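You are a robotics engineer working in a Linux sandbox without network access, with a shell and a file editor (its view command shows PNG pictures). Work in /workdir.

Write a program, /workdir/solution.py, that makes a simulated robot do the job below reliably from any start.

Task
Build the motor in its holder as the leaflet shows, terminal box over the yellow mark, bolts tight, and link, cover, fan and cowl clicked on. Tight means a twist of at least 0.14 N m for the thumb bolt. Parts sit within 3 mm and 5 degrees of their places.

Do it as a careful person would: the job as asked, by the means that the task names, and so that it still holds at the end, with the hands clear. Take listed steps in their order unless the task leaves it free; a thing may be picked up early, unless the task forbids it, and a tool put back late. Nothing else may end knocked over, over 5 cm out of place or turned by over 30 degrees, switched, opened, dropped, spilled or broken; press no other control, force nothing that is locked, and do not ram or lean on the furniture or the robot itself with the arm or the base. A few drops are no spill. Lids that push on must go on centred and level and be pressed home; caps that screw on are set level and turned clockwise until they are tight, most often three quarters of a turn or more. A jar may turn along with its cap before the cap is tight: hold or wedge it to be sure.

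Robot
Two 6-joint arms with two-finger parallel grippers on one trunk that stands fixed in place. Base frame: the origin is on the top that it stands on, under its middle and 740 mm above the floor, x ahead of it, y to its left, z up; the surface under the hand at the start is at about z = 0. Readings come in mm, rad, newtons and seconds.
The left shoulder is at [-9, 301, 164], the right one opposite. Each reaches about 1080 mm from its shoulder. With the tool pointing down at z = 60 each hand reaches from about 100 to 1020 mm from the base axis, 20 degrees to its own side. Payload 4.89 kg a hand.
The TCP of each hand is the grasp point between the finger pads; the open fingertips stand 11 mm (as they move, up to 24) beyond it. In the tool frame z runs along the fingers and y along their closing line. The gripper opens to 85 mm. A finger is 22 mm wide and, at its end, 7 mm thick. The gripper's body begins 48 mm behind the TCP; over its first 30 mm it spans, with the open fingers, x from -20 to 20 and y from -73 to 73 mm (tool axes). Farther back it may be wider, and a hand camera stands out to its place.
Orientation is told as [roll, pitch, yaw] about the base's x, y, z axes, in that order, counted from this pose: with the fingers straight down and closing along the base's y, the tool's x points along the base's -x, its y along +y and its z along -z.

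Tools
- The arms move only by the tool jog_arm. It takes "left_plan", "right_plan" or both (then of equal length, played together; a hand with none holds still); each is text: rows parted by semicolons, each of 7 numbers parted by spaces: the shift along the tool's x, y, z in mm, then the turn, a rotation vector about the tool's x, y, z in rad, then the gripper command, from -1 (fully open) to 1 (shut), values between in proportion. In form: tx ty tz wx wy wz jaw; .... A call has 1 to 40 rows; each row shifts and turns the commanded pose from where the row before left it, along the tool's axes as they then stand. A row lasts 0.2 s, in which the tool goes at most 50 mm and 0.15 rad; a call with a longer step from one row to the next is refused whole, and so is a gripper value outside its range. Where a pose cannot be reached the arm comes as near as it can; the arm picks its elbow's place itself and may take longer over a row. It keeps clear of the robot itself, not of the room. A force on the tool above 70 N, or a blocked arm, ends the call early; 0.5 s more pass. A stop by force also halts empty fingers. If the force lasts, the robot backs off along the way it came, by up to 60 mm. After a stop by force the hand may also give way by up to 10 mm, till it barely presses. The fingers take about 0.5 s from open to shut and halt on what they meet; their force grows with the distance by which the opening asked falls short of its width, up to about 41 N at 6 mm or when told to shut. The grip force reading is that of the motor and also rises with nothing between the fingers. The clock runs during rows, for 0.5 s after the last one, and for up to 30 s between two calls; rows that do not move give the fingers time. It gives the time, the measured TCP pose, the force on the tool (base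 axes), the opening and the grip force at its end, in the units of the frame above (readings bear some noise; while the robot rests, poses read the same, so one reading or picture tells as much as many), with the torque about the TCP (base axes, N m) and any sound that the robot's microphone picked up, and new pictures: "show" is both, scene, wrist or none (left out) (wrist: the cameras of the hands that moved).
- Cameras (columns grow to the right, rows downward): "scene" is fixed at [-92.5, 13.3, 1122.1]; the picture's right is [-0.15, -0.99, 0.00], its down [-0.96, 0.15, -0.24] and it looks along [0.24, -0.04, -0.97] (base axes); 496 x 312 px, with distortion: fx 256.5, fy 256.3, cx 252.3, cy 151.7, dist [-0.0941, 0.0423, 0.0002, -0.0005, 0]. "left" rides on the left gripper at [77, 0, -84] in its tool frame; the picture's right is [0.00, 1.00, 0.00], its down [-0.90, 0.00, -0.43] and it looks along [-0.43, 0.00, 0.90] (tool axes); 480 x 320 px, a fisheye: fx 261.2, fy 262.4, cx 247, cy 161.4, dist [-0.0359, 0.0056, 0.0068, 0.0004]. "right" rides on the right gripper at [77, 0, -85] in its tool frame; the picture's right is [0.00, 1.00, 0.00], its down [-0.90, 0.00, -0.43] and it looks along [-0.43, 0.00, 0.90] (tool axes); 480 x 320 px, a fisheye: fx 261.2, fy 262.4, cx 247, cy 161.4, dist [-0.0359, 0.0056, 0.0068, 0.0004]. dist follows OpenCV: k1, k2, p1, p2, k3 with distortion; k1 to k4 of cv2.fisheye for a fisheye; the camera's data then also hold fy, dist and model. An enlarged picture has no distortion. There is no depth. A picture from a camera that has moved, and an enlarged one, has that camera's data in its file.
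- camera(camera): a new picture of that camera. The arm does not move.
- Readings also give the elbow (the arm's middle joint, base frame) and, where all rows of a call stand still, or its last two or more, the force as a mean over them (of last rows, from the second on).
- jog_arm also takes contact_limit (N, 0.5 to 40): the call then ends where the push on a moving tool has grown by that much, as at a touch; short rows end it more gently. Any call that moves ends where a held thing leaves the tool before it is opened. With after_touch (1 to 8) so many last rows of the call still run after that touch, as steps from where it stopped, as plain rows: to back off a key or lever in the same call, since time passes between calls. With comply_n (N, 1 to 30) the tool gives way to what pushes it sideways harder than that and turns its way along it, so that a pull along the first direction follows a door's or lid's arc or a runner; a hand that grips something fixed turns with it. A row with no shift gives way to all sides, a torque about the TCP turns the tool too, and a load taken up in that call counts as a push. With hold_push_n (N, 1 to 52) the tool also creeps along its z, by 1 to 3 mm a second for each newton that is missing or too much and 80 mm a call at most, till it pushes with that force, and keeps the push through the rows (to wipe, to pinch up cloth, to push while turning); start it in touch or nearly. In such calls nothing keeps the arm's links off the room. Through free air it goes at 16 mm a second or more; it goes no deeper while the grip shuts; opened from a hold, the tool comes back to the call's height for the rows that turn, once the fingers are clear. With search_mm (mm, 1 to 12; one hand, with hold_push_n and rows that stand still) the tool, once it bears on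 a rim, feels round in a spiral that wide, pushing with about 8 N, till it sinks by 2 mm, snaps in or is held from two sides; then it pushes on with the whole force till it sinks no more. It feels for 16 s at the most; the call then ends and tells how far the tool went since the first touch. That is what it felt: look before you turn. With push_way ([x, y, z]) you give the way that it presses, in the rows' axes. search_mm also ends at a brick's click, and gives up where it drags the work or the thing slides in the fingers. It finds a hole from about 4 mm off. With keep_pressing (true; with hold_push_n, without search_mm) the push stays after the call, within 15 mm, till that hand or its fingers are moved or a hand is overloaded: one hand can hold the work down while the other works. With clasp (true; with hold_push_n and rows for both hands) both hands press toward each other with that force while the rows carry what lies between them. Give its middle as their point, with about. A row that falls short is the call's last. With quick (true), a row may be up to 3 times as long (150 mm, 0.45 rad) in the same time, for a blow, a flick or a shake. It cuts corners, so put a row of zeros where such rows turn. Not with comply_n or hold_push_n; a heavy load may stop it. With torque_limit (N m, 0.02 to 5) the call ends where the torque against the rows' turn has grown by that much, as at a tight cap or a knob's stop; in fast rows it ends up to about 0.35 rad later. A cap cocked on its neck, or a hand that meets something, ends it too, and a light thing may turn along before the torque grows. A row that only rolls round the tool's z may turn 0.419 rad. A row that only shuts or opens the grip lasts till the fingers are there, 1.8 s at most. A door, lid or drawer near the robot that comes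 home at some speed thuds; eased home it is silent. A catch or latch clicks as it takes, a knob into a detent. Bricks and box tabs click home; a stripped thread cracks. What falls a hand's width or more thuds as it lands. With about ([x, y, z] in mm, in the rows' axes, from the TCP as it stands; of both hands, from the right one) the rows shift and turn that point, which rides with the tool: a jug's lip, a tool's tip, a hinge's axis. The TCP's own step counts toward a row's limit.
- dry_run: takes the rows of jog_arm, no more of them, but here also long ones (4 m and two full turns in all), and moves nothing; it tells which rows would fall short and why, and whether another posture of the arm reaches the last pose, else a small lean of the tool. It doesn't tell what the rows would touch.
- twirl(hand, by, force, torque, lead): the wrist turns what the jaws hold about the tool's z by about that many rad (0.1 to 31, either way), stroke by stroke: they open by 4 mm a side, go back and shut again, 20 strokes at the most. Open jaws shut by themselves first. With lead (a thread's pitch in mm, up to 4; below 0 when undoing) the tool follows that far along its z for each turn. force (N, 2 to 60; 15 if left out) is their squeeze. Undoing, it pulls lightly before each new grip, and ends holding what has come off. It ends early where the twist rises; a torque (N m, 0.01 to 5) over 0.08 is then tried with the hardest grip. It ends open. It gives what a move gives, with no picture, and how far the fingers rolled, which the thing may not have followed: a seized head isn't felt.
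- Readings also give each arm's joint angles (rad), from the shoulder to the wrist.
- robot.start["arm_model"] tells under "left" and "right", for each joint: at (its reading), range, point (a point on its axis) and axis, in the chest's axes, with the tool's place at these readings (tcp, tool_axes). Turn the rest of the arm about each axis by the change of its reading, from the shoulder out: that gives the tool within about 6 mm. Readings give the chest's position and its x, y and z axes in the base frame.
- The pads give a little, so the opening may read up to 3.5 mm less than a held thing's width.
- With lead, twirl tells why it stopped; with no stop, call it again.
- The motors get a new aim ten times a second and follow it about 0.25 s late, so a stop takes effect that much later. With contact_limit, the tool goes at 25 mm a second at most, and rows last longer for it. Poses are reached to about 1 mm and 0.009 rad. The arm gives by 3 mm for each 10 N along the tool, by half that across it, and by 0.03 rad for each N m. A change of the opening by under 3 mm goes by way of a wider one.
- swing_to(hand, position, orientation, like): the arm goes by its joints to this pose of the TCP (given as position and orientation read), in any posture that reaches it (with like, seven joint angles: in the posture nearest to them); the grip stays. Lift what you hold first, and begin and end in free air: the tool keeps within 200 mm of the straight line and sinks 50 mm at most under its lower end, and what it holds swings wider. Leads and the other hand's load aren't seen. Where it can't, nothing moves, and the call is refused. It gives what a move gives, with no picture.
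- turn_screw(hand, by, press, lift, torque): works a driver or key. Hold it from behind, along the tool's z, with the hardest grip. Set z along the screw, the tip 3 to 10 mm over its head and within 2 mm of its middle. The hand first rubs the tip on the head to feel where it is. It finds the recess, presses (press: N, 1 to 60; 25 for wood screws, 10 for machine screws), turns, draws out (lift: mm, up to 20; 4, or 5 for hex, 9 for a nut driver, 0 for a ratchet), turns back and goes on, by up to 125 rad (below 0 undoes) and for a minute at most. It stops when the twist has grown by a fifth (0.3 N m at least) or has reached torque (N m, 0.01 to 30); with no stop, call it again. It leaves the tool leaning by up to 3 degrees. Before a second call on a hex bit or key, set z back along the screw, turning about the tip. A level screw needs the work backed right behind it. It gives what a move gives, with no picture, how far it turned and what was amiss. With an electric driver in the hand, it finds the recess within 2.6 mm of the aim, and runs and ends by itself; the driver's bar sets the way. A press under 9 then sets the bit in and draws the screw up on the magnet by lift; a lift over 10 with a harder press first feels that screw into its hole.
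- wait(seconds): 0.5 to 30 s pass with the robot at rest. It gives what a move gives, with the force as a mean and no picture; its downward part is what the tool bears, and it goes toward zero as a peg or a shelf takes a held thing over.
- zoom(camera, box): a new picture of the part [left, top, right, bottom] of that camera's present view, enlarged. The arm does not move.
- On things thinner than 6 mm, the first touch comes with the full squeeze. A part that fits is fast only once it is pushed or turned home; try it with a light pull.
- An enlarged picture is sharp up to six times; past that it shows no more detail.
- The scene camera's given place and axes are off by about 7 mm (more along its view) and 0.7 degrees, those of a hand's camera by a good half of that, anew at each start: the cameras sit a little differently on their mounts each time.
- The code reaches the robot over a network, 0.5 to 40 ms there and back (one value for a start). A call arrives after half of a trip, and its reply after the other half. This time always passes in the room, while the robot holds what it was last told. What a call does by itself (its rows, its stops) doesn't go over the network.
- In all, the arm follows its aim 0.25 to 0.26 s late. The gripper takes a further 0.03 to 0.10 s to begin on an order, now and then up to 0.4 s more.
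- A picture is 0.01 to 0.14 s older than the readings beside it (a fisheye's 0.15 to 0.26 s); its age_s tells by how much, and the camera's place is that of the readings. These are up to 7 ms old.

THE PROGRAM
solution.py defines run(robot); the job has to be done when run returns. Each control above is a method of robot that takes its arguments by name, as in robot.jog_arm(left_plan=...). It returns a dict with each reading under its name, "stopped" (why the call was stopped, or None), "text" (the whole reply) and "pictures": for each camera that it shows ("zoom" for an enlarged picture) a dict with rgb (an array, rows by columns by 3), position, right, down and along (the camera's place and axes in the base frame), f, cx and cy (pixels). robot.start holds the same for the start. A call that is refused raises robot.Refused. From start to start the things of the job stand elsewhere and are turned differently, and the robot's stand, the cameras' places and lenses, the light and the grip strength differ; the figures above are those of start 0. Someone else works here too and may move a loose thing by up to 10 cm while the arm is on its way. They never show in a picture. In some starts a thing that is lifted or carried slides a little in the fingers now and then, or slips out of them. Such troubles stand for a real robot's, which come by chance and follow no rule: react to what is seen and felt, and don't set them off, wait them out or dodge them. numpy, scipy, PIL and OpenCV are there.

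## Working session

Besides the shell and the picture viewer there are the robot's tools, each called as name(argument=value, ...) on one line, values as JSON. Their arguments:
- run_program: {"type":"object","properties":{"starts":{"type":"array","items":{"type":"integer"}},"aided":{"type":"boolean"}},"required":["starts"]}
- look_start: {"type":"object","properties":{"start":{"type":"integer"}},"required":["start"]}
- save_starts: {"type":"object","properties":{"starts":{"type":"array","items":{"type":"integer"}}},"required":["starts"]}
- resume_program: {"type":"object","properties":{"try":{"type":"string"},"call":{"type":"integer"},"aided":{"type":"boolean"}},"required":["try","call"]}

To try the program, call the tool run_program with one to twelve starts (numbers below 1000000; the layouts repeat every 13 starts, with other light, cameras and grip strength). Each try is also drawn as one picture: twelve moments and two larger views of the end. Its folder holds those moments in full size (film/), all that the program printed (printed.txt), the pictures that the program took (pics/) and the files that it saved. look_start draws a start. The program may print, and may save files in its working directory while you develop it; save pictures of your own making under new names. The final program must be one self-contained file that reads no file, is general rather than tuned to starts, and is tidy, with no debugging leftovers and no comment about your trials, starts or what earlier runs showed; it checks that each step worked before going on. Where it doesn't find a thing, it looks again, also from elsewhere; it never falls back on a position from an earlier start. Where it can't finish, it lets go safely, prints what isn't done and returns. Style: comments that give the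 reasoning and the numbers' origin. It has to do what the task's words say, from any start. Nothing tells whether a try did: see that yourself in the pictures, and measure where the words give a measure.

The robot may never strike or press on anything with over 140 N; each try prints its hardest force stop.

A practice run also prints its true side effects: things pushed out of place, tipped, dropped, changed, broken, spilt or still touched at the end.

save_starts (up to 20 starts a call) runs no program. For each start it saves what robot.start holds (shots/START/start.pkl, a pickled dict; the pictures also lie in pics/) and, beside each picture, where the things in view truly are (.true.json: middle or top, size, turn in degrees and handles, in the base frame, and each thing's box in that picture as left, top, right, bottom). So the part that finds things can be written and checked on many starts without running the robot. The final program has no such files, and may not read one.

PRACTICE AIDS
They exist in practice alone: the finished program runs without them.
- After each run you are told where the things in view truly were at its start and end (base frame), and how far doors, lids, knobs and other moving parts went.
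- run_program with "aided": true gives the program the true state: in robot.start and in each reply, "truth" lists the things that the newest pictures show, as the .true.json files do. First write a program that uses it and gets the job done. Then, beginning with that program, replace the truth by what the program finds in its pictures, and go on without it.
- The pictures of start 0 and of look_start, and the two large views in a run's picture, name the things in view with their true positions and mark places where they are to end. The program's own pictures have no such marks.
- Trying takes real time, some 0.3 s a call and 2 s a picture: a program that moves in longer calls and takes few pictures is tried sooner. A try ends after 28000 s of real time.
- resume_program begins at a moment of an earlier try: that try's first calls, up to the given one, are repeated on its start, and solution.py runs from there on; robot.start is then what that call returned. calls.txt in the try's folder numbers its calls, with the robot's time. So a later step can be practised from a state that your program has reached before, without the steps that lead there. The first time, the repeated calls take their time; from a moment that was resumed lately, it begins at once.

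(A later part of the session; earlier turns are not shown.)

```bash
cd /workdir && cat src/a_head.py src/b_motion.py
```

```text
import collections
import functools
import itertools

import cv2
import numpy as np
from scipy.optimize import least_squares
from scipy.spatial.distance import cdist
from scipy.spatial.transform import Rotation

# ---------------------------------------------------------------------------
# Poses: 4 x 4 matrices in the base frame, mm and rad
# ---------------------------------------------------------------------------

DOWN = np.diag([-1.0, 1.0, -1.0, 1.0])      # the tool's axes at orientation [0, 0, 0]
DEG = np.pi / 180


def pose(x=0.0, y=0.0, z=0.0, yaw=0.0, pitch=0.0, roll=0.0):
    T = np.eye(4)
    T[:3, :3] = Rotation.from_euler('xyz', [roll, pitch, yaw]).as_matrix()
    T[:3, 3] = x, y, z
    return T


def nudge(v):
    """The pose that shifts by v[:3] and turns by the rotation vector v[3:]."""
    T = np.eye(4)
    T[:3, :3] = Rotation.from_rotvec(v[3:]).as_matrix()
    T[:3, 3] = v[:3]
    return T


def inv(T):
    return np.linalg.inv(T)


def apply(T, points):
    return np.asarray(points, float) @ T[:3, :3].T + T[:3, 3]


def as_vector(T):
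    return np.r_[T[:3, 3], Rotation.from_matrix(T[:3, :3]).as_rotvec()]


def wrap(angle, period=2 * np.pi):
    return (angle + period / 2) % period - period / 2


def yaw_of(T):
    return np.arctan2(T[1, 0], T[0, 0])


def tilt_of(T):
    return np.arccos(np.clip(T[2, 2], -1, 1))


def raised(T, dz):
    return pose(z=dz) @ T


def at_height(T, z):
    return raised(T, z - T[2, 3])


def fingerprint(T):
    return (np.round(T, 2) + 0.0).tobytes()      # adding 0.0 turns -0.0 into 0.0


def norm(v):
    return np.linalg.norm(v, axis=-1)


def unit(v):
    return v / (norm(v)[..., None] + 1e-12)


class Trouble(Exception):
    """A step did not work out; the caller may try it again."""


class Jam(Trouble):
    """A part would not go into its seat."""


# ---------------------------------------------------------------------------
# The arms: kinematics, clearance and moves
# ---------------------------------------------------------------------------

# Link lengths, read from robot.start["arm_model"].
SHOULDER_Z, UPPER_ARM, FOREARM, WRIST, HAND = 164.0, 425.0, 392.0, 100.0, 242.0
SHOULDER_SIDE, HAND_SIDE = 138.0, 134.0      # offsets from the plane of the forearm
STIFFNESS = 2.7                              # N for each mm that the tool is told to go too far

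# The robot is modelled by balls (x, y, z, radius), sized so that they touch within about 10 mm
# of where dry_run refuses. These are the camera mast between the arms: foot, bracket and pole.
MAST = np.array([[0, 0, 5, 51], [0, 0, 28, 51], [-3, 0, 77, 38], [-35, 0, 77, 38], [-67, 0, 77, 38]]
                + [[-5 - 0.235 * h, 0, 130 + h, 16] for h in range(0, 600, 20)], float)


def tip_reach(opening):
    """How far the fingertips stand beyond the TCP: they swing on 57 mm links."""
    return np.sqrt(57.0 ** 2 - (opening / 2 - 5.4) ** 2) - 32.6


def hand_balls(opening):
    """The hand and its camera in the tool frame."""
    half, tip = opening / 2, tip_reach(opening)
    balls = [[0, 0, -80, 40], [0, 0, -115, 45], [0, 0, -150, 45], [0, 0, -185, 45],
             [0, 0, -220, 45], [0, 0, -255, 45], [80, 0, -98, 22], [52, 0, -112, 22]]
    for s in (-1, 1):
        balls += [[x, s * (half + 3.5), tip - z, 4] for x in (-7, 0, 7) for z in (3.5, 10, 17)]
        balls += [[0, s * (half + 8), tip - 30, 11], [0, s * (half + 14), tip - 52, 17],
                  [0, s * (42 + half / 4), -61, 21]]
    return np.array(balls, float)


def gap(balls, others):
    """The least distance between two sets of balls."""
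    return (cdist(balls[:, :3], others[:, :3]) - balls[:, 3:] - others[:, 3]).min()


def moved_balls(T, balls):
    return np.column_stack([apply(T, balls[:, :3]), balls[:, 3]])


def ball_chain(a, b, radius, count):
    return np.append(a, radius) + np.outer(np.arange(count) / (count - 1), np.append(b - a, 0))


class Arm:
    """One arm. It keeps track of the commanded pose (aim), from which jog_arm's rows count."""

    def __init__(self, robot, side, readings):
        self.robot, self.side, self.readings = robot, side, readings
        self.sign = 1 if side == 'left' else -1
        self.base = np.array([60.0, 420.0 * self.sign, SHOULDER_Z])
        self.aim = self.measured()
        self.opening = 85.0         # as commanded
        self.mount = MOUNT          # the camera's pose in the tool frame, until it is calibrated
        self.heard = ''

    # Readings

    def read(self, name):
        return np.array(self.readings[self.side + '_' + name], float)

    def measured(self):
        roll, pitch, yaw = self.read('orientation')
        return pose(*self.read('position'), yaw, pitch, roll) @ DOWN

    def width(self):
        return float(self.read('grip_width'))

    def call(self, tool, **arguments):
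        reply = getattr(self.robot, tool)(**arguments)
        self.readings.update(reply)
        self.heard += str(reply.get('heard', ''))
        return reply

    # Geometry

    def posture(self, T):
        """For a tool pose, elbow up: the arm's heading, its last joint's angle (twist), the
        wrist's distance from the shoulder (span) and the links' balls. None if out of reach."""
        along = T[:3, 2]
        knuckle = T[:3, 3] - HAND * along
        dx, dy = (knuckle - self.base)[:2]
        reach = np.hypot(dx, dy)
        if reach < HAND_SIDE + 10:
            return None
        heading = np.arctan2(dy, dx) + self.sign * np.arcsin(HAND_SIDE / reach)
        out = np.array([np.cos(heading), np.sin(heading), 0])
        side = self.sign * np.array([out[1], -out[0], 0])
        link = unit(self.sign * np.cross(side, along))
        wrist = knuckle - WRIST * link - HAND_SIDE * side
        r, z = (wrist - self.base) @ out, wrist[2] - SHOULDER_Z
        span = np.hypot(r, z)
        if not 100 < span < UPPER_ARM + FOREARM - 10:
            return None
        lift = np.arctan2(z, r) + np.arccos(
            (UPPER_ARM ** 2 + span ** 2 - FOREARM ** 2) / (2 * UPPER_ARM * span))
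        elbow = self.base + UPPER_ARM * (np.cos(lift) * out + [0, 0, np.sin(lift)])
        offset = SHOULDER_SIDE * side
        upper = np.vstack([[*self.base[:2], 16, 105], ball_chain(self.base * [1, 1, 0], self.base, 76, 5),
                           ball_chain(self.base, self.base + 1.1 * offset, 80, 5),
                           ball_chain(self.base + offset, elbow + offset, 45, 12)])
        lower = np.vstack([ball_chain(elbow + offset, elbow, 50, 4), ball_chain(elbow, wrist, 43, 12),
                           ball_chain(wrist, knuckle - WRIST * link, 36, 6),
                           ball_chain(knuckle - (WRIST + 28) * link, knuckle, 39, 6)])
        twist = np.arctan2(np.cross(link, T[:3, 0]) @ along, -link @ T[:3, 0])
        return dict(heading=heading, twist=twist, span=span, upper=upper, lower=lower)

    def balls(self, T):
        p = self.posture(T)
        return np.vstack([p['upper'], p['lower'], moved_balls(T, hand_balls(85))])

    def outer_balls(self, T, hand):
        """The hand and the links from the elbow on."""
        p = self.posture(T)
        return np.vstack([moved_balls(T, hand)] + ([p['lower']] if p else []))

    def clearance(self, T, hand, around):
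        """The room (mm) that arm and hand have at a tool pose, from the arm itself and from the
        balls around. Its limits count too: dry_run stops the span at 153 mm, and the last joint
        ends at 175 degrees."""
        p = self.posture(T)
        if p is None or abs(p['heading']) > 165 * DEG:
            return -100.0
        hand = moved_balls(T, hand)
        return min(p['span'] - 153, 2 * (168 - abs(p['twist']) / DEG),
                   gap(hand, p['upper']), gap(np.vstack([hand, p['lower']]), around))

    def coordinates(self, T):
        """x, y, z, yaw, pitch, roll, with the yaw counted as the last joint has to go."""
        roll, pitch, yaw = Rotation.from_matrix((T @ DOWN)[:3, :3]).as_euler('xyz')
        p = self.posture(T)
        middle = p['heading'] + p['twist'] if p else 0.0
        return np.r_[T[:3, 3], middle + wrap(yaw - middle), pitch, roll]

    def path(self, targets, step=45.0, turn=0.14, start=None):
        """The poses of the rows that lead from the aim through the targets in straight lines."""
        poses, a = [], self.coordinates(self.aim if start is None else start)
        for b in map(self.coordinates, targets):
            n = int(np.ceil(max(norm((b - a)[:3]) / step, np.abs(b - a)[3:].sum() / turn) - 1e-6))
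            poses += [pose(*(a + (b - a) * i / n)) @ DOWN for i in range(1, n + 1)]
            a = b
        return poses or [targets[-1]]

    def polar(self, heading, reach, z):
        """Tool down, last joint in its middle; the heading counts outward from straight ahead."""
        return pose(*self.base[:2], z, self.sign * heading) @ pose(reach, -self.sign * HAND_SIDE) @ DOWN

    def parking_way(self):
        """Up, then round the base toward the mast: that turns the shoulder, which stands out
        sideways, to the back and leaves the table about this arm's foot to the other arm."""
        return [self.polar(-heading * DEG, 300 - heading, 620) for heading in (50, 67, 84, 100)]

    # Moves

    def plan(self, poses):
        jaw = np.clip(1 - self.opening / 42.5, -1, 1)
        rows = [np.r_[as_vector(inv(a) @ b), jaw] for a, b in zip([self.aim] + poses, poses)]
        return {self.side + '_plan': ';'.join(' '.join('%.5f' % v for v in row) for row in rows)}

    def can_go(self, targets):
        try:
            reply = self.robot.dry_run(**self.plan(self.path(targets, 400, 0.7)))
        except self.robot.Refused:
            return False
        return 'fall short' not in reply['text']

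    def follow(self, poses, **options):
        """Jog through the poses. Gives why it stopped, or None; after a stop or a push the
        commanded pose is where the tool got to."""
        for i in range(0, len(poses), 40):
            rows = poses[i:i + 40]
            reply = self.call('jog_arm', **self.plan(rows), **options)
            stop = reply['stopped'] or ('out of reach' if 'out of reach' in reply['text'] else None)
            self.aim = self.measured() if stop or 'hold_push_n' in options else rows[-1]
            if stop:
                return stop
        return None

    def move(self, *targets, step=45.0):
        """Go through free air. The arm misses by more after a long last row, so that is split up."""
        poses = self.path(targets, step)
        before = ([self.aim] + poses)[-2]
        stop = self.follow(poses[:-1] + self.path(poses[-1:], 15, start=before) + poses[-1:])
        if norm((self.measured() - targets[-1])[:3, 3]) > (4 if stop else 15):
            self.aim = self.measured()
            raise Trouble(stop or 'the %s arm did not get there' % self.side)

    def settle(self, T):
        """Go to T exactly. Part of the error stays from move to move and part is drawn anew at
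        each approach (0.6 mm), so only 70 % of it is corrected at a time."""
        self.move(T, step=15)
        for _ in range(4):
            error = as_vector(inv(T) @ self.measured())
            if norm(error[:2]) < 0.7 and abs(error[2]) < 1.2 and norm(error[3:]) < 0.01:
                break
            self.aim = T @ nudge(0.7 * error)
            self.move(raised(T, 2), T)

    def lower(self, z, step=1.6):
        """Sink to the height z, by default at 8 mm/s, where a touch on steel stays gentle.
        True if it touched; the commanded pose then stays on its line."""
        T = at_height(self.aim, z)
        touched = self.follow(self.path([T], step), contact_limit=6) is not None
        if touched:
            self.aim = at_height(T, self.measured()[2, 3])
        return touched

    def press(self, force):
        """Push down with about this force and ease off again."""
        self.follow(self.path([raised(self.aim, -force / STIFFNESS)], 1.3))
        self.follow([at_height(self.aim, self.measured()[2, 3])])

    def feel_in(self, force):
        """Let the held part, which bears on a rim, feel for its hole."""
        self.follow([self.aim] * 3, hold_push_n=force, search_mm=4, push_way=(-self.aim[2, :3]).tolist())

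    def set_opening(self, opening):
        self.opening = opening
        self.follow([self.aim])

    def holds(self, width):
        """The pads give, so the opening reads up to 3.5 mm less than what they hold."""
        return self.opening < width and width - 3.5 < self.width() < width + 1.5
```

```bash
cd /workdir && cat src/c_vision.py
```

```text
# ---------------------------------------------------------------------------
# Pictures, and fitting the edges of a known shape to them
# ---------------------------------------------------------------------------

# The hand camera in the tool frame as its data give it; the true mount is calibrated.
MOUNT = np.array([[0, -0.90278, -0.43010, 77.0], [1, 0, 0, 0],
                  [0, -0.43010, 0.90278, -84.6], [0, 0, 0, 1]])


def tone(colours):
    """The root of the colours, so that edges in dark and in bright places count alike."""
    return 16 * np.sqrt(colours + 4)


def edge_tensor(image):
    gy, gx = np.gradient(tone(image), axis=(0, 1))
    return np.dstack([(gx * gx).sum(2), 2 * (gx * gy).sum(2), (gy * gy).sum(2)])


def edginess(tensor, nx, ny):
    """Near 1 where an edge is well over the grain and within some 15 degrees of this normal."""
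    across = tensor @ np.float32([nx * nx, nx * ny, ny * ny])
    return across / (across + 12 * (tensor[..., 0] + tensor[..., 2] - across) + 9)


def likeness(colours, paint):
    """How well colours fit a paint, from 0 to 1. Ratios stand up to the cameras' exposure."""
    r, g, b = np.moveaxis(colours, -1, 0) + 4
    tint = np.maximum(r, b) / np.minimum(r, b)
    measure, none, full = {'red': (r / g, 1.15, 1.4), 'blue': (b / r, 1.2, 1.6),
                           'yellow': (np.minimum(r, g) / b, 1.25, 1.5),
                           'grey': (tint, 1.7, 1.45), 'black': (g * tint, 130, 90)}[paint]
    return np.clip((measure - none) / (full - none), 0, 1)


class View:
    """An enlarged picture of a hand camera. The tool's place comes from the readings, its axes
    from the camera's data, which tell them ten times finer."""

    def __init__(self, picture, position, mount, opening):
        self.picture, self.mount, self.opening = picture, mount, opening
        self.image = cv2.GaussianBlur(np.asarray(picture['rgb'], np.float32), (0, 0), 0.8)
        axes = np.eye(4)
        axes[:3, :3] = np.transpose([picture[k] for k in ('right', 'down', 'along')])
        self.tool = nudge(np.r_[position, as_vector(axes @ inv(MOUNT))[3:]])
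        self.tensor = edge_tensor(cv2.GaussianBlur(self.image, (0, 0), 1.0))

    @property
    def camera(self):
        return self.tool @ self.mount

    def pixels(self, points):
        """Where points, given in the camera's frame, lie in the picture."""
        p = self.picture
        return points[..., :2] / np.maximum(points[..., 2:], 1.0) * p['f'] + [p['cx'], p['cy']]

    def project(self, points):
        return self.pixels(apply(inv(self.camera), points))

    def inside(self, uv, margin=2):
        rows, columns = self.image.shape[:2]
        return np.all((uv > margin) & (uv < [columns - 1 - margin, rows - 1 - margin]), axis=-1)

    def colours(self, uv):
        """Bilinear samples of the picture."""
        rows, columns = self.image.shape[:2]
        uv = np.clip(uv, 0, [columns - 1.001, rows - 1.001])
        i, j = uv[..., 1].astype(int), uv[..., 0].astype(int)
        a, b = (uv[..., 1] - i)[..., None], (uv[..., 0] - j)[..., None]
        im = self.image
        return ((1 - a) * ((1 - b) * im[i, j] + b * im[i, j + 1])
                + a * ((1 - b) * im[i + 1, j] + b * im[i + 1, j + 1]))

    def unhidden(self, points):
        """Which points, given in the base frame, the hand itself does not hide."""
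        half, tip = self.opening / 2, tip_reach(self.opening)
        hand = [box(0, 0, 42, 80, -90, -46)]
        for s in (-1, 1):
            hand += [box(0, s * (half + 3.5), 24, 9, tip - 40, tip + 1),
                     box(0, s * (half + 9), 20, 14, tip - 45, tip - 14),
                     box(0, s * (half + 17), 38, 36, tip - 80, tip - 37)]
        return ~hidden(hand, apply(inv(self.tool), points), self.mount[:3, 3])


SQUARE = np.array([(-1, -1), (1, -1), (1, 1), (-1, 1)]) / 2


def box(x, y, length, width, z0, z1):
    return 'box', np.array([x - length / 2, y - width / 2, z0]), np.array([x + length / 2, y + width / 2, z1])


def drum(x, y, radius, z0, z1):
    return ('drum',) + box(x, y, 2 * radius, 2 * radius, z0, z1)[1:]


def corners(kind, low, high):
    """Points round the two ends of a solid."""
    ring = arc(1, 0, count=16)[:, :2] if kind == 'drum' else list(itertools.product((-1, 0, 1), repeat=2))
    return np.array([(low + high) / 2 + (high - low) / 2 * [x, y, z] for x, y in ring for z in (-1, 1)])


def hidden(solids, points, eye):
    """Which points have one of the solids between them and the eye. Drums count as open at the
    top for what sits inside them."""
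    ray = unit(eye - points) + 1e-9
    covered = np.zeros(len(points), bool)
    for kind, low, high in solids:
        low, high = low + 0.15, high - 0.15      # a solid does not hide its own edges
        t0, t1 = (low - points) / ray, (high - points) / ray
        enter, leave = np.minimum(t0, t1).max(1), np.maximum(t0, t1).min(1)
        if kind == 'drum':
            offset, level = (points - (low + high) / 2)[:, :2], (ray[:, :2] ** 2).sum(1)
            middle = -(offset * ray[:, :2]).sum(1) / level
            chord = middle ** 2 - ((offset ** 2).sum(1) - ((high - low)[0] / 2) ** 2) / level
            half = np.sqrt(np.maximum(chord, 0))
            enter, leave = np.maximum(enter, middle - half), np.minimum(leave, middle + half)
            leave[(enter < 0) & (leave == t1[:, 2])] = 0
        covered |= leave > np.maximum(enter, 0)
    return covered


def arc(radius, z, x=0.0, y=0.0, start=0.0, end=360.0, count=48):
    """Edge samples along a level circle: each is a point and the stretch of edge it stands for."""
    step = (end - start) * DEG / count
    a = start * DEG + step * (np.arange(count) + 0.5)
    c, s = radius * np.cos(a), radius * np.sin(a)
    return np.c_[x + c, y + s, z + 0 * a, -s * step, c * step, 0 * a]


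def line(a, b, count=8):
    a, b = np.array(a, float), np.array(b, float)
    return np.c_[a + np.linspace(0.12, 0.88, count)[:, None] * (b - a), np.tile((b - a) / count, (count, 1))]


def rectangle(x, y, length, width, z, count=8):
    ends = SQUARE * [length, width] + [x, y]
    return np.vstack([line((*ends[k - 1], z), (*ends[k], z), count) for k in range(4)])


class Shape:
    """What a thing looks like: its sharp edges, those that show only from beneath, the solids that
    it fills, the drums whose flanks show, and for each paint, the main one first, some spots of it.
    It repeats after period degrees (0: it is round)."""

    def __init__(self, period, paints, edges, solids, flanks=(), beneath=()):
        self.period, self.paints = period, {paint: spots[:, :3] for paint, spots in paints.items()}
        self.edges, self.solids, self.flanks = np.vstack([*beneath, *edges]), list(solids), list(flanks)
        self.beneath = slice(sum(map(len, beneath)))
        self.corners = np.vstack([corners(*solid) for solid in solids])
        self.radius, self.height = norm(self.corners[:, :2]).max(), self.edges[:, 2].max()
        self.middle, self.extent = np.array([0, 0, self.height / 2]), norm(self.corners).max()

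    def top(self, T):
        return apply(T, np.r_[self.corners, self.edges[:, :3]])[:, 2].max()

    def resting(self, R):
        """The thing turned by R, on the table with its middle over the origin."""
        return pose(*-apply(R, self.middle)[:2], self.top(DOWN @ R)) @ R

    def turnings(self, T, step):
        """T turned about the vertical through the middle, to each yaw that looks different."""
        pivot = pose(*apply(T, self.middle))
        period = 360 if tilt_of(T) > 20 * DEG else self.period
        return [pivot @ pose(yaw=yaw * DEG) @ inv(pivot) @ T
                for yaw in range(-period // 2, period // 2 or 1, step)]

    def lookalikes(self, T):
        """T, and the quarter and half turns from it that leave the thing's outline much the same."""
        size = np.r_[np.ptp(self.corners[:, :2], axis=0), self.height]
        turns = Rotation.create_group('O') if self.period else Rotation.create_group('C2', 'X')
        return [T @ pose(*self.middle) @ nudge(np.r_[0, 0, 0, turn.as_rotvec()]) @ pose(*-self.middle)
                for turn in turns if np.abs(np.abs(turn.apply(size)) - size).max() < 6.5]

    def room(self, T, balls):
        """The least distance between the balls and the thing at T."""
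        points, least = apply(inv(T), balls[:, :3]), np.inf
        for kind, low, high in self.solids:
            outside = np.maximum(low - points, points - high)
            if kind == 'drum':
                outside[:, 0] = norm((points - (low + high) / 2)[:, :2]) - (high - low)[0] / 2
                outside[:, 1] = 0
            least = min(least, (norm(np.maximum(outside, 0)) - balls[:, 3]).min())
        return least

    def painted(self, views, T):
        """How well the pictures show the thing's paints at T, from 0 to 1."""
        return np.mean([likeness(view.colours(view.project(apply(T, spots))), paint).mean()
                        for view in views for paint, spots in self.paints.items()])

    def hides(self, T, points, view):
        return hidden(self.solids, apply(inv(T), points), apply(inv(T), view.camera[:3, 3]))

    def samples(self, eye):
        found = [self.edges]
        for _, low, high in self.flanks:
            middle, radius = (low + high)[:2] / 2, (high[0] - low[0]) / 2
            to_eye = eye[:2] - middle
            spread = np.arccos(min(radius / (norm(to_eye) + 1e-9), 1.0))
            for a in np.arctan2(to_eye[1], to_eye[0]) + np.array([-spread, spread]):
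                at = middle + radius * np.array([np.cos(a), np.sin(a)])
                found.append(line((*at, low[2]), (*at, high[2]), max(10, int(high[2] - low[2]) // 3)))
        return np.vstack(found)

    def facing(self, samples, eye):
        """Which samples the thing itself does not hide."""
        shows = ~hidden(self.solids, samples[:, :3], eye)
        shows[self.beneath] = unit(eye - samples[self.beneath, :3])[:, 2] < -0.15
        return shows

    def evidence(self, view, T, others):
        """The length of the edges that the picture confirms, less that of the edges it lacks."""
        uv, normal, shows = self.drawn(view, T, others)
        eye = apply(inv(T), view.camera[:3, 3])
        s = self.samples(eye)[shows]
        offset, weight = nearest_edges(view, uv[shows], normal[shows], 2.5)
        return norm(np.cross(s[:, 3:], unit(eye - s[:, :3]))) @ (weight * np.exp(-(offset / SIG) ** 2) - BIAS)

    def drawn(self, view, T, others=None):
        """Pixels and normals of the edge samples with the thing at T, and which of them show
        (worked out only if the other things, pairs of shape and pose, are given)."""
        to_camera = inv(view.camera) @ T
        eye = inv(to_camera)[:3, 3]
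        s = self.samples(eye)
        uv = view.pixels(apply(to_camera, s[:, :3]))
        if others is None:
            return uv, None, None
        tangent = unit(view.pixels(apply(to_camera, s[:, :3] + 0.1 * s[:, 3:])) - uv)
        points = apply(T, s[:, :3])
        shows = view.inside(uv) & self.facing(s, eye) & view.unhidden(points)
        for shape, at in others:
            shows &= ~shape.hides(at, points, view)
        return uv, tangent[:, ::-1] * [1, -1], shows


def edge_profiles(view, uv, normal, reach):
    """Edge strength along each normal, every half pixel."""
    steps = np.arange(-np.ceil(reach) - 1.5, np.ceil(reach) + 1.75, 0.5)
    grid = uv[:, None] + steps[:, None] * normal[:, None]
    along = normal[:, None, ::-1] * [1, -1]
    profile = tone(sum(view.colours(grid + k * along) for k in (-1.5, 0, 1.5)) / 3)
    return steps[1:-1], norm(profile[:, 2:] - profile[:, :-2])


def nearest_edges(view, uv, normal, reach):
    """For each sample the offset (pixels) of the likeliest edge within reach, and its weight."""
    steps, g = edge_profiles(view, uv, normal, reach)
    before, at, after, steps = g[:, :-2], g[:, 1:-1], g[:, 2:], steps[1:-1]
    weight = at ** 2 / (at ** 2 + 4.0 ** 2)      # the grain of a plain surface gives about 1
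    merit = ((at >= before) & (at > after)) * np.sqrt(at) * weight * np.exp(-(steps / reach) ** 2)
    best = np.arange(len(uv)), merit.argmax(1)
    curve = np.minimum(before[best] - 2 * at[best] + after[best], -1e-6)
    offset = steps[best[1]] + np.clip(0.25 * (before[best] - after[best]) / curve, -0.5, 0.5)
    return offset, weight[best] * (merit[best] > 0)


def fit_edges(views, draw, spread, reaches, start=None):
    """Gauss-Newton on parameters x, with a prior of this spread about zero, so that the edges
    of draw(x, view, full) meet those of the pictures. Gives x and the share of edges met."""
    spread = np.array(spread, float)
    x = np.zeros(len(spread)) if start is None else np.array(start, float)
    for reach in reaches:
        matches = []
        for view in views:
            uv, normal, shows = draw(x, view, True)
            offset, weight = nearest_edges(view, uv[shows], normal[shows], reach)
            slopes = [((draw(x + step, view, False)[0] - uv) * normal).sum(1)[shows] / 1e-3
                      for step in np.diag(spread) * 1e-3]
            matches.append(np.c_[offset, weight, np.transpose(slopes)])
        matches = np.vstack(matches)
        offset, weight, J = matches[:, 0], matches[:, 1], matches[:, 2:]
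        change = np.zeros(len(x))
        for scale in (reach, reach / 2, reach / 4, reach / 4):
            # The samples of an edge err together, so all of them count as four measurements.
            w = 4 / max(len(weight), 20) * weight / (1 + ((offset - J @ change) / scale) ** 2) ** 2
            change = np.linalg.solve((J.T * w) @ J + np.eye(len(x)), (J.T * w) @ offset - x / spread)
        x = x + change * spread
    met = weight * (np.abs(offset - J @ change) < 1.2)
    return x, met.sum() / max(len(met), 20 * len(views))


def likely_shifts(view, uv, normal, reach):
    """Slide the drawn edges over the picture by up to reach pixels: the best (score, shift)s."""
    r = int(reach)
    tensor = np.pad(view.tensor, ((r, r), (r, r), (0, 0)))
    total = np.zeros((2 * r + 1, 2 * r + 1), np.float32)
    for (j, i), (nx, ny) in zip(np.round(uv).astype(int), normal):
        total += edginess(tensor[i:i + 2 * r + 1, j:j + 2 * r + 1], nx, ny)
    rows, columns = np.nonzero(total == cv2.dilate(total, np.ones((7, 7))))
    best = np.argsort(-total[rows, columns])[:2]
    return [(total[i, j] / max(len(uv), 20), np.array([j - r, i - r]))
            for i, j in zip(rows[best], columns[best])]


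def locate(views, shape, guesses, reach, spread, others=()):
    """The pose that fits the pictures best, within reach (mm) of one of the guesses, and the share
    of its edges met. spread: how far x, y, z and the turns about them may change, in base axes."""
    spread = np.maximum(spread, 1e-5)

    def varied(T, x):
        pivot = pose(*apply(T, shape.middle))
        return pivot @ nudge(x) @ inv(pivot) @ T

    starts = []
    for T in guesses:
        at, slopes, shifts = apply(T, shape.edges[:, :3].mean(0)), [], []
        for view in views:
            uv, normal, shows = shape.drawn(view, T, others)
            slopes.append((view.project(at + np.eye(3)) - view.project(at)).T)
            pixels = min(reach * norm(slopes[-1]).max() + 2, 100)
            shifts.append(likely_shifts(view, uv[shows], normal[shows], pixels))
        to_move = spread[:3, None] * np.linalg.pinv(np.vstack(slopes) * spread[:3], 0.01)
        for choice in itertools.product(*shifts):
            shift = np.concatenate([shift for _, shift in choice])
            left_over = norm(np.vstack(slopes) @ to_move @ shift - shift)
            starts.append((sum(score for score, _ in choice) - left_over / 100, pose(*to_move @ shift) @ T))
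    fits = []
    for _, T in sorted(starts, key=lambda s: -s[0])[:4]:
        def draw(x, v, full):
            return shape.drawn(v, varied(T, x), others if full else None)
        x, share = fit_edges(views, draw, spread, (8, 6, 4, 3, 2.5))
        fits.append((varied(T, x), share))
    return max(fits, key=lambda fit: fit[1] + 0.3 * shape.painted(views, fit[0]))


def candidates(view, middle, radius, shape, rest, cell=1.25):
    """The likeliest (score, pose)s of a shape that rests like this within radius of middle.
    The picture is redrawn as plans of the table at several heights. In such a plan a level edge
    has its true shape wherever it lies, so the shape can be slid over the whole of it."""
    steps = np.arange(-radius, radius, cell)
    grid = np.dstack(np.meshgrid(middle[0] + steps, middle[1] + steps))
    n, border = len(steps), 100

    @functools.cache
    def plan(z):
        uv = view.project(np.dstack([grid, np.full((n, n), z)]))
        image = cv2.remap(view.image, np.float32(uv), None, cv2.INTER_LINEAR)
        seen = np.float32(view.inside(uv, 3))
        return image, edge_tensor(image) * seen[..., None], seen

    @functools.cache
    def layer(z, what):
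        """The evidence at a height for a paint, or for an edge with its normal at this angle."""
        image, tensor, seen = plan(z)
        if isinstance(what, str):
            return np.pad(likeness(image, what) * seen, border)
        edges = edginess(tensor, np.cos(what * DEG), np.sin(what * DEG))
        return np.pad(edges - 0.7 * cv2.blur(edges, (15, 15)), border)      # clutter counts for less

    def mean(points, whats):
        cells = np.round(points[:, :2] / cell).astype(int) + border
        return sum(layer(3 * round(z / 3), what)[i:i + n, j:j + n]
                   for (j, i), z, what in zip(cells, points[:, 2], whats)) / len(points)

    eye = apply(inv(rest), [0, 0, 1e4])
    samples = shape.samples(eye)
    level = samples[shape.facing(samples, eye) & (np.abs(unit(samples[:, 3:]) @ rest[2, :3]) < 0.55)]
    paint, spots = next(iter(shape.paints.items()))
    poses, scores = shape.turnings(rest, 10), []
    for T in poses:
        tangents = level[:, 3:] @ T[:2, :3].T
        normals = np.degrees(np.arctan2(tangents[:, 0], -tangents[:, 1]))
        edges = mean(apply(T, level[:, :3]), np.round(normals / 15) % 12 * 15)
        scores.append(edges * (mean(apply(T, spots), itertools.repeat(paint)) + 0.1))
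    best, which = np.max(scores, axis=0), np.argmax(scores, axis=0)
    peaks = np.argwhere((best == cv2.dilate(best, np.ones((21, 21)))) & (best > 0.05))
    peaks = sorted(map(tuple, peaks), key=lambda peak: -best[peak])[:3]
    return [(best[peak], pose(*grid[peak]) @ poses[which[peak]]) for peak in peaks]
```

```bash
cd /workdir && cat src/d_parts.py
```

```text
# ---------------------------------------------------------------------------
# The kit. Sizes are measured in enlarged pictures. Each part's frame has its origin under its
# middle, z up, x along the ears and the terminal box (or the yellow mark) toward -y.
# ---------------------------------------------------------------------------

BOLT_X, SOCKET_Y = 40.0, -41.2


def eared_edges(z, hole):
    """The outline of a 56 mm disc with its two drilled ears."""
    edges = [arc(28, z, 0, 0, 20, 160, 20), arc(28, z, 0, 0, 200, 340, 20)]
    for s in (-1, 1):
        edges += [arc(8, z, s * BOLT_X, 0, -90 * s, 180 - 90 * s, 10), arc(hole, z, s * BOLT_X, count=12)]
        edges += [line((s * 28, y, z), (s * BOLT_X, y, z), 5) for y in (-8, 8)]
    return edges


def eared_solids(z):
    return [drum(0, 0, 28, 0, z), box(0, 0, 2 * BOLT_X, 16, 0, z),
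            drum(-BOLT_X, 0, 8, 0, z), drum(BOLT_X, 0, 8, 0, z)]


def turned(paints, edges, *steps, beneath=()):
    """A round part from its edges and its steps (radius, z0, z1)."""
    solids = [drum(0, 0, *step) for step in steps]
    return Shape(0, paints, edges, solids, solids, beneath)


def prism_edges(ends, z0, z1):
    return ([line((*ends[k - 1], z), (*ends[k], z), 10) for k in range(len(ends)) for z in (z0, z1)]
            + [line((*end, z0), (*end, z1), 6) for end in ends])


def block_edges(length, width, z0, z1):
    return prism_edges(SQUARE * [length, width], z0, z1)


def rack(length, width, height):
    return Shape(180, {}, block_edges(length, width, 0, height), [box(0, 0, length, width, 0, height)])


PINS = [drum(i * 40.1, j * 12.6, 4, 7, 54) for i in (-1, 1) for j in (-1, 1)]
HOLDER = Shape(360, {'yellow': rectangle(0, -49.1, 54, 12, 7.5, 4)},
               [rectangle(0, -49.1, 60.3, 18.25, 7.5, 16), rectangle(0, -4.15, 139.8, 108.6, 7.2),
                arc(30.1, 37.4), arc(19.3, 36.4)],
               [drum(0, 0, 30.1, 0, 36.4), box(0, -4.15, 139.8, 108.6, 0, 7.2)] + PINS, PINS)
BLOCK = rack(150, 50, 34)       # the rotor and the bolts stand in this
PLATE = rack(150, 60, 5)        # the bearings and the sleeve lie on this
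# The leaflet, y running up the sheet from its lower edge: its border, the lines between the lower
# panels, and the dark last panel. The solid takes in its stand and a margin.
LEAFLET = Shape(360, {'grey': line((-200, 4, 0), (200, 4, 0))},
                [line((-270, y, 0), (270, y, 0), 30) for y in (0, 89, 176)]
                + [line((x, -15, 0), (x, 190, 0), 10) for x in (-210, -122, -41, 41, 122, 210)]
                + [rectangle(161, 40, 74, 56, 0, 6)], [box(0, 162, 436, 340, -12, 0)])
DRIVE_SHIELD = Shape(180, {'blue': arc(25.7, 14, count=16)},
                     eared_edges(13.1, 3.05) + [arc(23.3, 16.3), arc(21.0, 16.3), arc(17.5, 18),
                                                arc(14.25, 18), arc(5.73, 12.4, count=24)],
                     eared_solids(12.4), beneath=eared_edges(4.9, 3.1) + [arc(18, 0), arc(5.65, 0, count=24)])
BEARING = turned({'red': arc(9.1, 8, count=16)},
                 [arc(13, 7.4), arc(11.1, 8), arc(7.2, 8), arc(5.35, 7.4, count=24)], (13, 0, 7.4))
STATOR = Shape(360, {'yellow': np.r_[arc(26.2, 40, count=12), line((-4, -48.8, 25), (4, -48.8, 25), 4)]},
               eared_edges(40, 3.6) + [arc(24.5, 40), rectangle(0, SOCKET_Y, 25, 19, 25),
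                                       rectangle(0, -48.8, 10.1, 2.75, 25, 4)],
               eared_solids(40) + [box(0, SOCKET_Y, 25, 19, 10, 25), box(0, SOCKET_Y, 30, 24, 10, 18)],
               beneath=eared_edges(0, 3.6) + [arc(24.5, 0), rectangle(0, SOCKET_Y, 30, 24, 10, 16)])
LINK = Shape(360, {'red': np.vstack([line((x, -5, 15), (x, 2, 15), 4) for x in (-8, 8)]),
                   'yellow': line((-4, -6.5, 19), (4, -6.5, 19), 4), 'black': line((-6, 0, 2), (6, 0, 2), 4)},
             block_edges(21.7, 15.9, 6, 19.7) + [rectangle(0, -6, 10.1, 3.8, 20.1)]
             + [line((x, -8.1, 6), (x, -8.1, 20)) for x in (-5.05, 5.05)]
             + prism_edges([(-7.3, -5), (7.3, -5), (9.5, 5), (-9.5, 5)], 0.7, 6.3),
             [box(0, 0, 21.7, 15.9, 6, 19.7), box(0, 0, 14.6, 10, 0.7, 6)])
# The seam under the cover's top tells which way up it lies.
COVER = Shape(180, {'black': rectangle(0, 0, 20, 12, 17, 4)},
              block_edges(29.9, 24, 0, 24.5) + [rectangle(0, 0, 29.9, 24, 22.4, 10)],
              [box(0, 0, 29.9, 24, 0, 24.5)], beneath=[rectangle(0, 0, 26, 20, 0, 10)])
ROTOR = turned({'grey': arc(11, 58, count=16)},
               [arc(3, 108, count=20), arc(4, 107, count=16), arc(5, 92.6, count=32), arc(15.9, 63),
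                arc(15.9, 45), arc(7, 42, count=32), arc(4.96, 1, count=16), arc(4, 0, count=20)],
               (3.95, 92.6, 107), (4.96, 63, 92.6), (15.9, 45, 63), (4.96, 1, 42))
SLEEVE = turned({'yellow': arc(6.7, 8, count=16)}, [arc(8, 10), arc(5.9, 10), arc(8, 0, count=24)], (8, 0, 10),
                beneath=[arc(5.9, 0)])
REAR_SHIELD = Shape(180, {'grey': arc(14, 20, count=16)},
                    eared_edges(19.9, 3.4) + [arc(25.1, 25), arc(22.3, 25.8), arc(5.7, 20.2, count=24)],
                    eared_solids(19.9) + [drum(0, 0, 25, 20, 25)],
                    beneath=eared_edges(10.7, 3.5)[2:] + [arc(28, 4.3), arc(23.2, 0), arc(20.75, 0),
                                                          arc(17.5, 7.1), arc(14.35, 7.1)])
BOLT = turned({'black': arc(5, 72, count=12)}, [arc(9.6, 77), arc(9.75, 65.1), arc(6, 61, count=24)],
              (9.85, 65.1, 77), (2.9, 0, 61))
FAN = Shape(0, {'grey': arc(6, 18, count=12)}, [arc(7.5, 18), arc(4.25, 18, count=32), arc(21.5, 2)],
            [drum(0, 0, 7.5, 0, 18), drum(0, 0, 21.5, 0, 2)], [drum(0, 0, 7.5, 10, 18)],
            beneath=[arc(21.5, 0), arc(4.25, 0, count=24)])
COWL = turned({'blue': np.r_[arc(24.8, 22, count=12), arc(4, 22, count=4)]},
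              [arc(27.95, 25), arc(9, 25, count=24), arc(21.65, 25), arc(27.95, 0)], (27.95, 0, 25),
              beneath=[arc(26, 0), arc(9, 23, count=24)])


class Part:
    """One step of the leaflet.

    floor: the height at which the part is laid out; seat: its place in the holder's frame;
    host: the part that guides it; entry: how far above the seat the fit begins;
    grips, under: how it can be held from above and, when it lies overturned, from beneath;
    drop: how far it slides on by itself, since the fingers cannot follow it to its seat;
    click: it has to click home; topples: pitch and roll (degrees) at which it may lie after a fall."""

    def __init__(self, name, shape, floor, seat, host, entry, grips, topples, under=None, drop=0, click=False):
        self.name, self.shape, self.floor = name, shape, floor
        self.seat, self.host, self.entry = pose(*seat), host, entry
        self.grips, self.topples, self.under, self.drop, self.click = grips, topples, under, drop, click
        self.place = None           # where it was last seen
        self.leads = []             # if that is in doubt: where to look for it
        self.tried = []             # (arm, turn) of the grips tried on it
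        self.goes = 0
        self.play = None            # once fitted: the move from its ideal seat to where it sits

    def rests(self, disturbed):
        """The poses in which it may be resting with its middle over the origin."""
        return [pose(z=self.floor)] + [self.shape.resting(pose(pitch=pitch * DEG, roll=roll * DEG))
                                       for pitch, roll in self.topples if disturbed]

    def overturned(self):
        return self.under is not None and tilt_of(self.place) > 125 * DEG

    def grip(self, turn, lean):
        """The tool's pose in the part's frame. It leans about the fingers' closing line, which
        lowers one corner of the 22 mm wide tips. To make up for that it grips higher, except on
        a part with a long guide, which can be let go earlier. Square to the part's axis, the tips
        go 8 mm past it."""
        widths, height = self.under if self.overturned() else self.grips
        if abs(lean) == 90:
            tips = pose(0, 0, height + 3, turn * DEG, lean * DEG) @ pose(z=-8) @ DOWN
        elif self.overturned():
            tips = pose(0, 0, height, turn * DEG, lean * DEG)
        else:
            height += 11 * abs(np.sin(lean * DEG)) * (self.entry < 40)
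            tips = pose(0, 0, height, turn * DEG, lean * DEG) @ DOWN
        return tips @ pose(z=-tip_reach(widths[turn]))

    def balls(self):
        """The part as small balls in its own frame."""
        return np.c_[self.shape.corners, np.ones(len(self.shape.corners))]


# widths: what the fingers hold at each turn of the hand on the part (degrees);
# tips: the height on the part to which the fingertips come.
Grips = collections.namedtuple('Grips', 'widths tips')


def leaflet_steps():
    def all_round(width, tips):
        return Grips(dict.fromkeys(range(0, 360, 30), width), tips)

    def square(width, length, tips):
        return Grips({0: width, 90: length, 180: width, 270: length}, tips)

    def between_ears(tips, turns=(0, 30, 150, 180, 210, 330)):
        return Grips(dict.fromkeys(turns, 56), tips)

    aslant = 45, 135, 225, 315      # leaves room for a second hand, gripping across the first
    flat, side, back = [(0, 0)], [(90, 0)], [(180, 0)]
    sides = [(90, 0), (0, 90), (-90, 0), (0, -90)]
    drive = Part('drive shield', DRIVE_SHIELD, 0, (0, 0, 34), None, 22, between_ears(4.5), back,
                 between_ears(12, aslant))
    stator = Part('stator', STATOR, 0, (0, 0, 48), drive, 7, between_ears(27.5), back, between_ears(9, aslant))
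    rotor = Part('rotor', ROTOR, 4, (0, 0, 14), stator, 48, all_round(10, 75), side)
    rear = Part('rear shield', REAR_SHIELD, 0, (0, 0, 85), stator, 38, between_ears(7), back,
                between_ears(15, aslant))
    return [drive,
            Part('first bearing', BEARING, 13, (0, 0, 48), drive, 5, all_round(26, 0.5), flat, drop=3.5),
            stator,
            Part('link', LINK, 0, (0, SOCKET_Y, 67), stator, 6, square(16, 22, 9), sides + back,
                 square(16, 22, 12.5), click=True),
            Part('cover', COVER, 0, (0, SOCKET_Y, 66), stator, 21, square(24, 30, 6), sides[:2] + back,
                 square(24, 30, 15), click=True),
            rotor,
            # The sleeve's plinth is as wide as the sleeve: a lower grip would lift the rack with it.
            Part('sleeve', SLEEVE, 13, (0, 0, 78), rotor, 45, all_round(16, 2), flat + side, drop=4),
            Part('second bearing', BEARING, 13, (0, 0, 88), rotor, 35, all_round(26, -2), flat, drop=2),
            rear,
            Part('first bolt', BOLT, 4, (-BOLT_X, 0, 47), rear, 59, all_round(20, 64), [(84, 0)]),
            Part('second bolt', BOLT, 4, (BOLT_X, 0, 47), rear, 59, all_round(20, 64), [(84, 0)]),
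            Part('fan', FAN, 0, (0, 0, 106), rear, 17, all_round(15, 10.5), back + [(150, 0)],
                 all_round(43, 8), click=True),
            Part('cowl', COWL, 0, (0, 0, 104.5), rear, 22, all_round(56, 6), side + back,
                 all_round(56, 16), click=True)]
```

```bash
cd /workdir && cat src/e_bench.py
```

```text
# ---------------------------------------------------------------------------
# The bench: where things are, and how the hands get about among them
# ---------------------------------------------------------------------------

STEP_BACK = pose(-40, 0, -30)       # a second stand for the camera: it turns what is seen by 14 degrees


class Bench:
    """The arms stand too close together to work at once: one works, the other is parked."""

    def __init__(self, robot):
        self.robot = robot
        readings = dict(robot.start)
        self.arms = [Arm(robot, side, readings) for side in ('right', 'left')]
        self.arm = None
        self.parts = leaflet_steps()
        self.holder, self.leaflet, self.racks = None, None, {}
        self.station_xs = itertools.cycle((190, 230, 170))
        self.disturbed = set()      # shapes that have fallen or been moved, and so may lie anyhow

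    def things(self, without=None):
        fixtures = [(HOLDER, self.holder), (LEAFLET, self.leaflet), *self.racks.items()]
        parts = [(p.shape, p.place) for p in self.parts if p is not without]
        return [(shape, T) for shape, T in fixtures + parts if T is not None]

    def other(self, arm):
        return self.arms[arm is self.arms[0]]

    def around(self, arm):
        """The rest of the robot while this arm works."""
        other = self.other(arm)
        return np.vstack([MAST, other.balls(other.parking_way()[-1])])

    def room(self, balls, without=None, most=20.0):
        """The distance between the balls and the nearest thing, as far as it matters."""
        return min([shape.room(at, balls) for shape, at in self.things(without)
                    if (norm(balls[:, :3] - at[:3, 3]) - balls[:, 3]).min() < shape.extent + most] + [most])

    # Getting about

    def take(self, arm):
        """Make this the working arm."""
        if arm is self.arm:
            return
        other = self.other(arm)
        if self.arm:
            self.travel(self.station(other, 0))
        else:
            for each in self.arms:      # the hands start over the leaflet, which is 265 mm high
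                each.move(at_height(each.aim, 420))
        other.move(*other.parking_way())
        parked, self.arm = self.arm is not None, arm
        arm.move(*(arm.parking_way()[::-1] if parked else []), self.station(arm, 0))

    def station(self, arm, number, x=190):
        """Poses to look over the table from. The arm's own shoulder hides the table at its foot,
        so it looks at the middle (0) and at the other arm's side (1)."""
        return pose(x, arm.sign * (130 - 340 * number), 420, -arm.sign * 90 * DEG) @ DOWN

    def route(self, goal, load=None):
        """Up, across and down to the goal, no higher than need be, and by way of the open middle
        of the table if the robot is in the way. load: a part and its pose in the tool frame."""
        arm, around = self.arm, self.around(self.arm)
        hand, part = hand_balls(arm.opening if load is None else arm.width()), None
        if load:
            part, held = load
            hand = np.vstack([hand, moved_balls(held, part.balls())])
        ends = arm.aim, goal
        vias = sorted(itertools.product((170, 240, 310), (-200, -100, 0, 100, 200)),
                      key=lambda via: sum(norm(T[:2, 3] - via) for T in ends))
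        for via in [None] + vias:
            for z in range(100, 320, 20):
                way = [at_height(T, max(z, T[2, 3])) for T in ends]
                needed = min([20] + [arm.clearance(T, hand, around) - 2 for T in way])
                if via:
                    way[1:1] = [pose(*(via - T[:2, 3])) @ T for T in way]
                poses = way[:1] + arm.path(way[1:], 15, 0.2, way[0])
                if needed < -40 or any(arm.clearance(T, hand, around) < needed for T in poses[::2]):
                    break
                if all(self.room(arm.outer_balls(T, hand), part) > 11 for T in poses):
                    return way + [goal]
        raise Trouble('the %s arm has no free way' % arm.side)

    def travel(self, goal, load=None):
        self.arm.move(*self.route(goal, load), step=30 if load else 45)

    # Looking

    def look(self, at, radius):
        """An enlarged picture of what lies within radius of a point."""
        arm, camera = self.arm, self.robot.start['pictures'][self.arm.side]
        ray = apply(inv(arm.measured() @ arm.mount), at)
        off_axis = np.arctan2(norm(ray[:2]), ray[2])        # in a fisheye, pixels go by the angle
        middle = [camera['cx'], camera['cy']] + camera['f'] * off_axis * unit(ray[:2])
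        half = max(36, camera['f'] * np.arctan(radius / norm(ray)))     # smaller boxes get no sharper
        middle = np.clip(middle, half, np.shape(camera['rgb'])[1::-1] - np.array(half))
        reply = self.robot.zoom(camera=arm.side, box=[int(c) for c in np.r_[middle - half, middle + half]])
        return View(reply['pictures']['zoom'], arm.read('position'), arm.mount, arm.width())

    def stands(self, arm, at):
        """Tool poses that look down on a point, in the order of the last joint's angle. Where
        something is in the way, the hand stands to one side or higher."""
        hand, around, found = hand_balls(85), self.around(arm), []

        def free(T):
            return arm.clearance(T, hand, around) > 18 and self.room(arm.outer_balls(T, hand)) > 15

        for yaw in range(0, 360, 30):
            over = pose(*at[:2], max(at[2] + 105, 130), yaw * DEG) @ DOWN
            options = (over @ pose(0, aside, -up) for up in range(0, 101, 25) for aside in (0, -55, 55))
            found += itertools.islice((T for T in options if free(T) and free(T @ STEP_BACK)), 1)
        return sorted(found, key=lambda T: arm.coordinates(T)[3])[:10]

    def look_round(self, at, radius):
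        """Four pictures of a place, from different sides and by turns from near and far."""
        stands, views = self.stands(self.arm, at), []
        if not stands:
            raise Trouble('the %s arm has no room to look' % self.arm.side)
        self.arm.opening = 85
        for i in range(4):
            T = stands[round(i * (len(stands) - 1) / 3)]
            self.travel(T @ STEP_BACK if i % 2 else T)
            views.append(self.look(at, radius))
        return views

    def overview(self, x):
        """Four (picture, middle of what it shows) that cover the table between them."""
        shots = []
        for number in (0, 1):
            self.travel(self.station(self.arm, number, x))
            middles = [[middle_x, self.arm.aim[1, 3] - 60 * self.arm.sign, 0] for middle_x in (70, 310)]
            shots += [(self.look(middle, 200), middle) for middle in middles]
        return shots

    def survey(self):
        """Look over the whole table with each arm in turn, each time from a somewhat different
        place, and find all that is not yet fitted."""
        x, first, shots = next(self.station_xs), self.arm or self.arms[0], []
        for arm in first, self.other(first):
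            self.take(arm)
            shots += self.overview(x)
            if self.holder is None:     # it scores over 0.6, anything else about 0.3
                holders = [c for view, middle in shots[-4:] for c in candidates(view, middle, 230, HOLDER, pose())]
                self.holder = max(holders + [(0.4, None)], key=lambda c: c[0])[1]
            if self.holder is not None and arm.mount is MOUNT:
                self.calibrate()
                for view, _ in shots[-4:]:
                    view.mount = arm.mount
        if first.mount is MOUNT:
            raise Trouble('the holder was not in view')
        if self.leaflet is None:
            self.find_leaflet([view for view, _ in shots])
        loose = [p for p in self.parts if p.play is None]
        self.assign(loose, {shape: self.sightings(part, shots, 230, shape in self.disturbed)
                            for shape, part in {p.shape: p for p in loose}.items()})

    def find_leaflet(self, views):
        """The leaflet leans back behind the holder and faces it. Half of its edges are met where it
        really stands; the hands have to keep off it, and its drawings must not pass for parts."""
        views = [view for view in views if view.inside(view.project(apply(self.holder, [0, 210, 0])), 40)][:4]
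        guesses = [self.holder @ pose(x, y, 4, yaw * DEG, roll=55 * DEG)
                   for x in range(-150, 151, 50) for y in range(130, 281, 50) for yaw in range(-24, 25, 3)]
        if views:
            T, share = locate(views, LEAFLET, guesses, 28, [15, 15, 0, 0, 0, 0.03])
            self.leaflet = T if share > 0.3 else None

    def sightings(self, part, shots, radius, disturbed):
        """The (score, pose)s at which the part may be in these pictures, the best first."""
        found = [(score, T) for view, middle in shots for rest in part.rests(disturbed)
                 for score, T in candidates(view, middle, radius, part.shape, rest)
                 if self.leaflet is None or not LEAFLET.hides(self.leaflet, apply(T, [part.shape.middle]), view)[0]]
        return sorted(found, key=lambda c: -c[0])

    def unclaimed(self, part, T):
        """True if no other thing is known to be where the part would be at T, but a rack that it
        may stand in."""
        shape, upright = part.shape, tilt_of(T) < 20 * DEG
        axis = moved_balls(T, ball_chain(0.5 * shape.middle, 1.5 * shape.middle, 0.4 * min(shape.radius, 25), 4))
        return all(s in self.racks and upright or s.room(at, axis) > 0 for s, at in self.things(part))

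    def assign(self, loose, found):
        """Each part takes its best match that is not claimed; the plainest shapes choose last."""
        order = [STATOR, DRIVE_SHIELD, BEARING, SLEEVE, LINK, BOLT, COWL, REAR_SHIELD, FAN, COVER, ROTOR]
        for part in loose:
            part.place = None
        for part in sorted(loose, key=lambda p: order.index(p.shape)):
            matches = found[part.shape]
            if part.shape is ROTOR and BLOCK in self.racks:     # grey on grey, it is hard to make out
                matches = [(0.6, pose(*self.racks[BLOCK][:2, 3], part.floor))] + matches
            matches = [(score, T) for score, T in matches if score > 0.1 and self.unclaimed(part, T)]
            part.leads = []
            for _, T in matches:
                if len(part.leads) < 3 and all(norm(apply(T - L, part.shape.middle)) > 50 for L in part.leads):
                    part.leads.append(T)
            if matches:
                score, part.place = matches[0]
                if score > 0.25 and part.shape not in self.disturbed:
                    part.leads = []
            self.infer_racks()

    def infer_racks(self):
        """Each rack lies under the two parts that stand at its ends."""
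        for shape, ends, span in (BLOCK, (BOLT, BOLT), 112), (PLATE, (BEARING, SLEEVE), 104):
            for a, b in itertools.product(*([T[:2, 3] for s, T in self.things() if s is end] for end in ends)):
                if abs(norm(b - a) - span) < 15:
                    self.racks.setdefault(shape, pose(*(a + b) / 2, 0, np.arctan2(*(b - a)[::-1])))

    def calibrate(self):
        """The camera sits up to 5 mm off its given place, and the fits forgive about 1 mm. Seen
        from several sides the holder must stand in one place: that gives mount and holder."""
        seen = []
        for view in self.look_round(apply(self.holder, [0, -4, 25]), 90):
            guesses = [self.holder @ pose(yaw=yaw * DEG, z=z) for yaw in range(-8, 9, 2) for z in (-3, 3)]
            T, share = locate([view], HOLDER, guesses, 18, [20, 20, 20, 0.1, 0.1, 0.2])
            if share > 0.4:
                seen.append((view, *HOLDER.drawn(view, T, ())))
        if len(seen) < 3:
            raise Trouble('the holder was not made out from close by')

        def misfit(x):
            errors = [x[:6] / [3, 3, 3, 0.007, 0.007, 0.007]]       # the mounts' stated scatter
            for view, uv, normal, shows in seen:
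                view.mount = MOUNT @ nudge(x[:6])
                drawn = HOLDER.drawn(view, self.holder @ pose(x[6], x[7], 0, x[8]))[0]
                errors.append(((drawn - uv) * normal).sum(1)[shows] / 3)
            return np.concatenate(errors)

        x = least_squares(misfit, np.zeros(9), x_scale='jac').x
        self.arm.mount, self.holder = MOUNT @ nudge(x[:6]), self.holder @ pose(x[6], x[7], 0, x[8])
```

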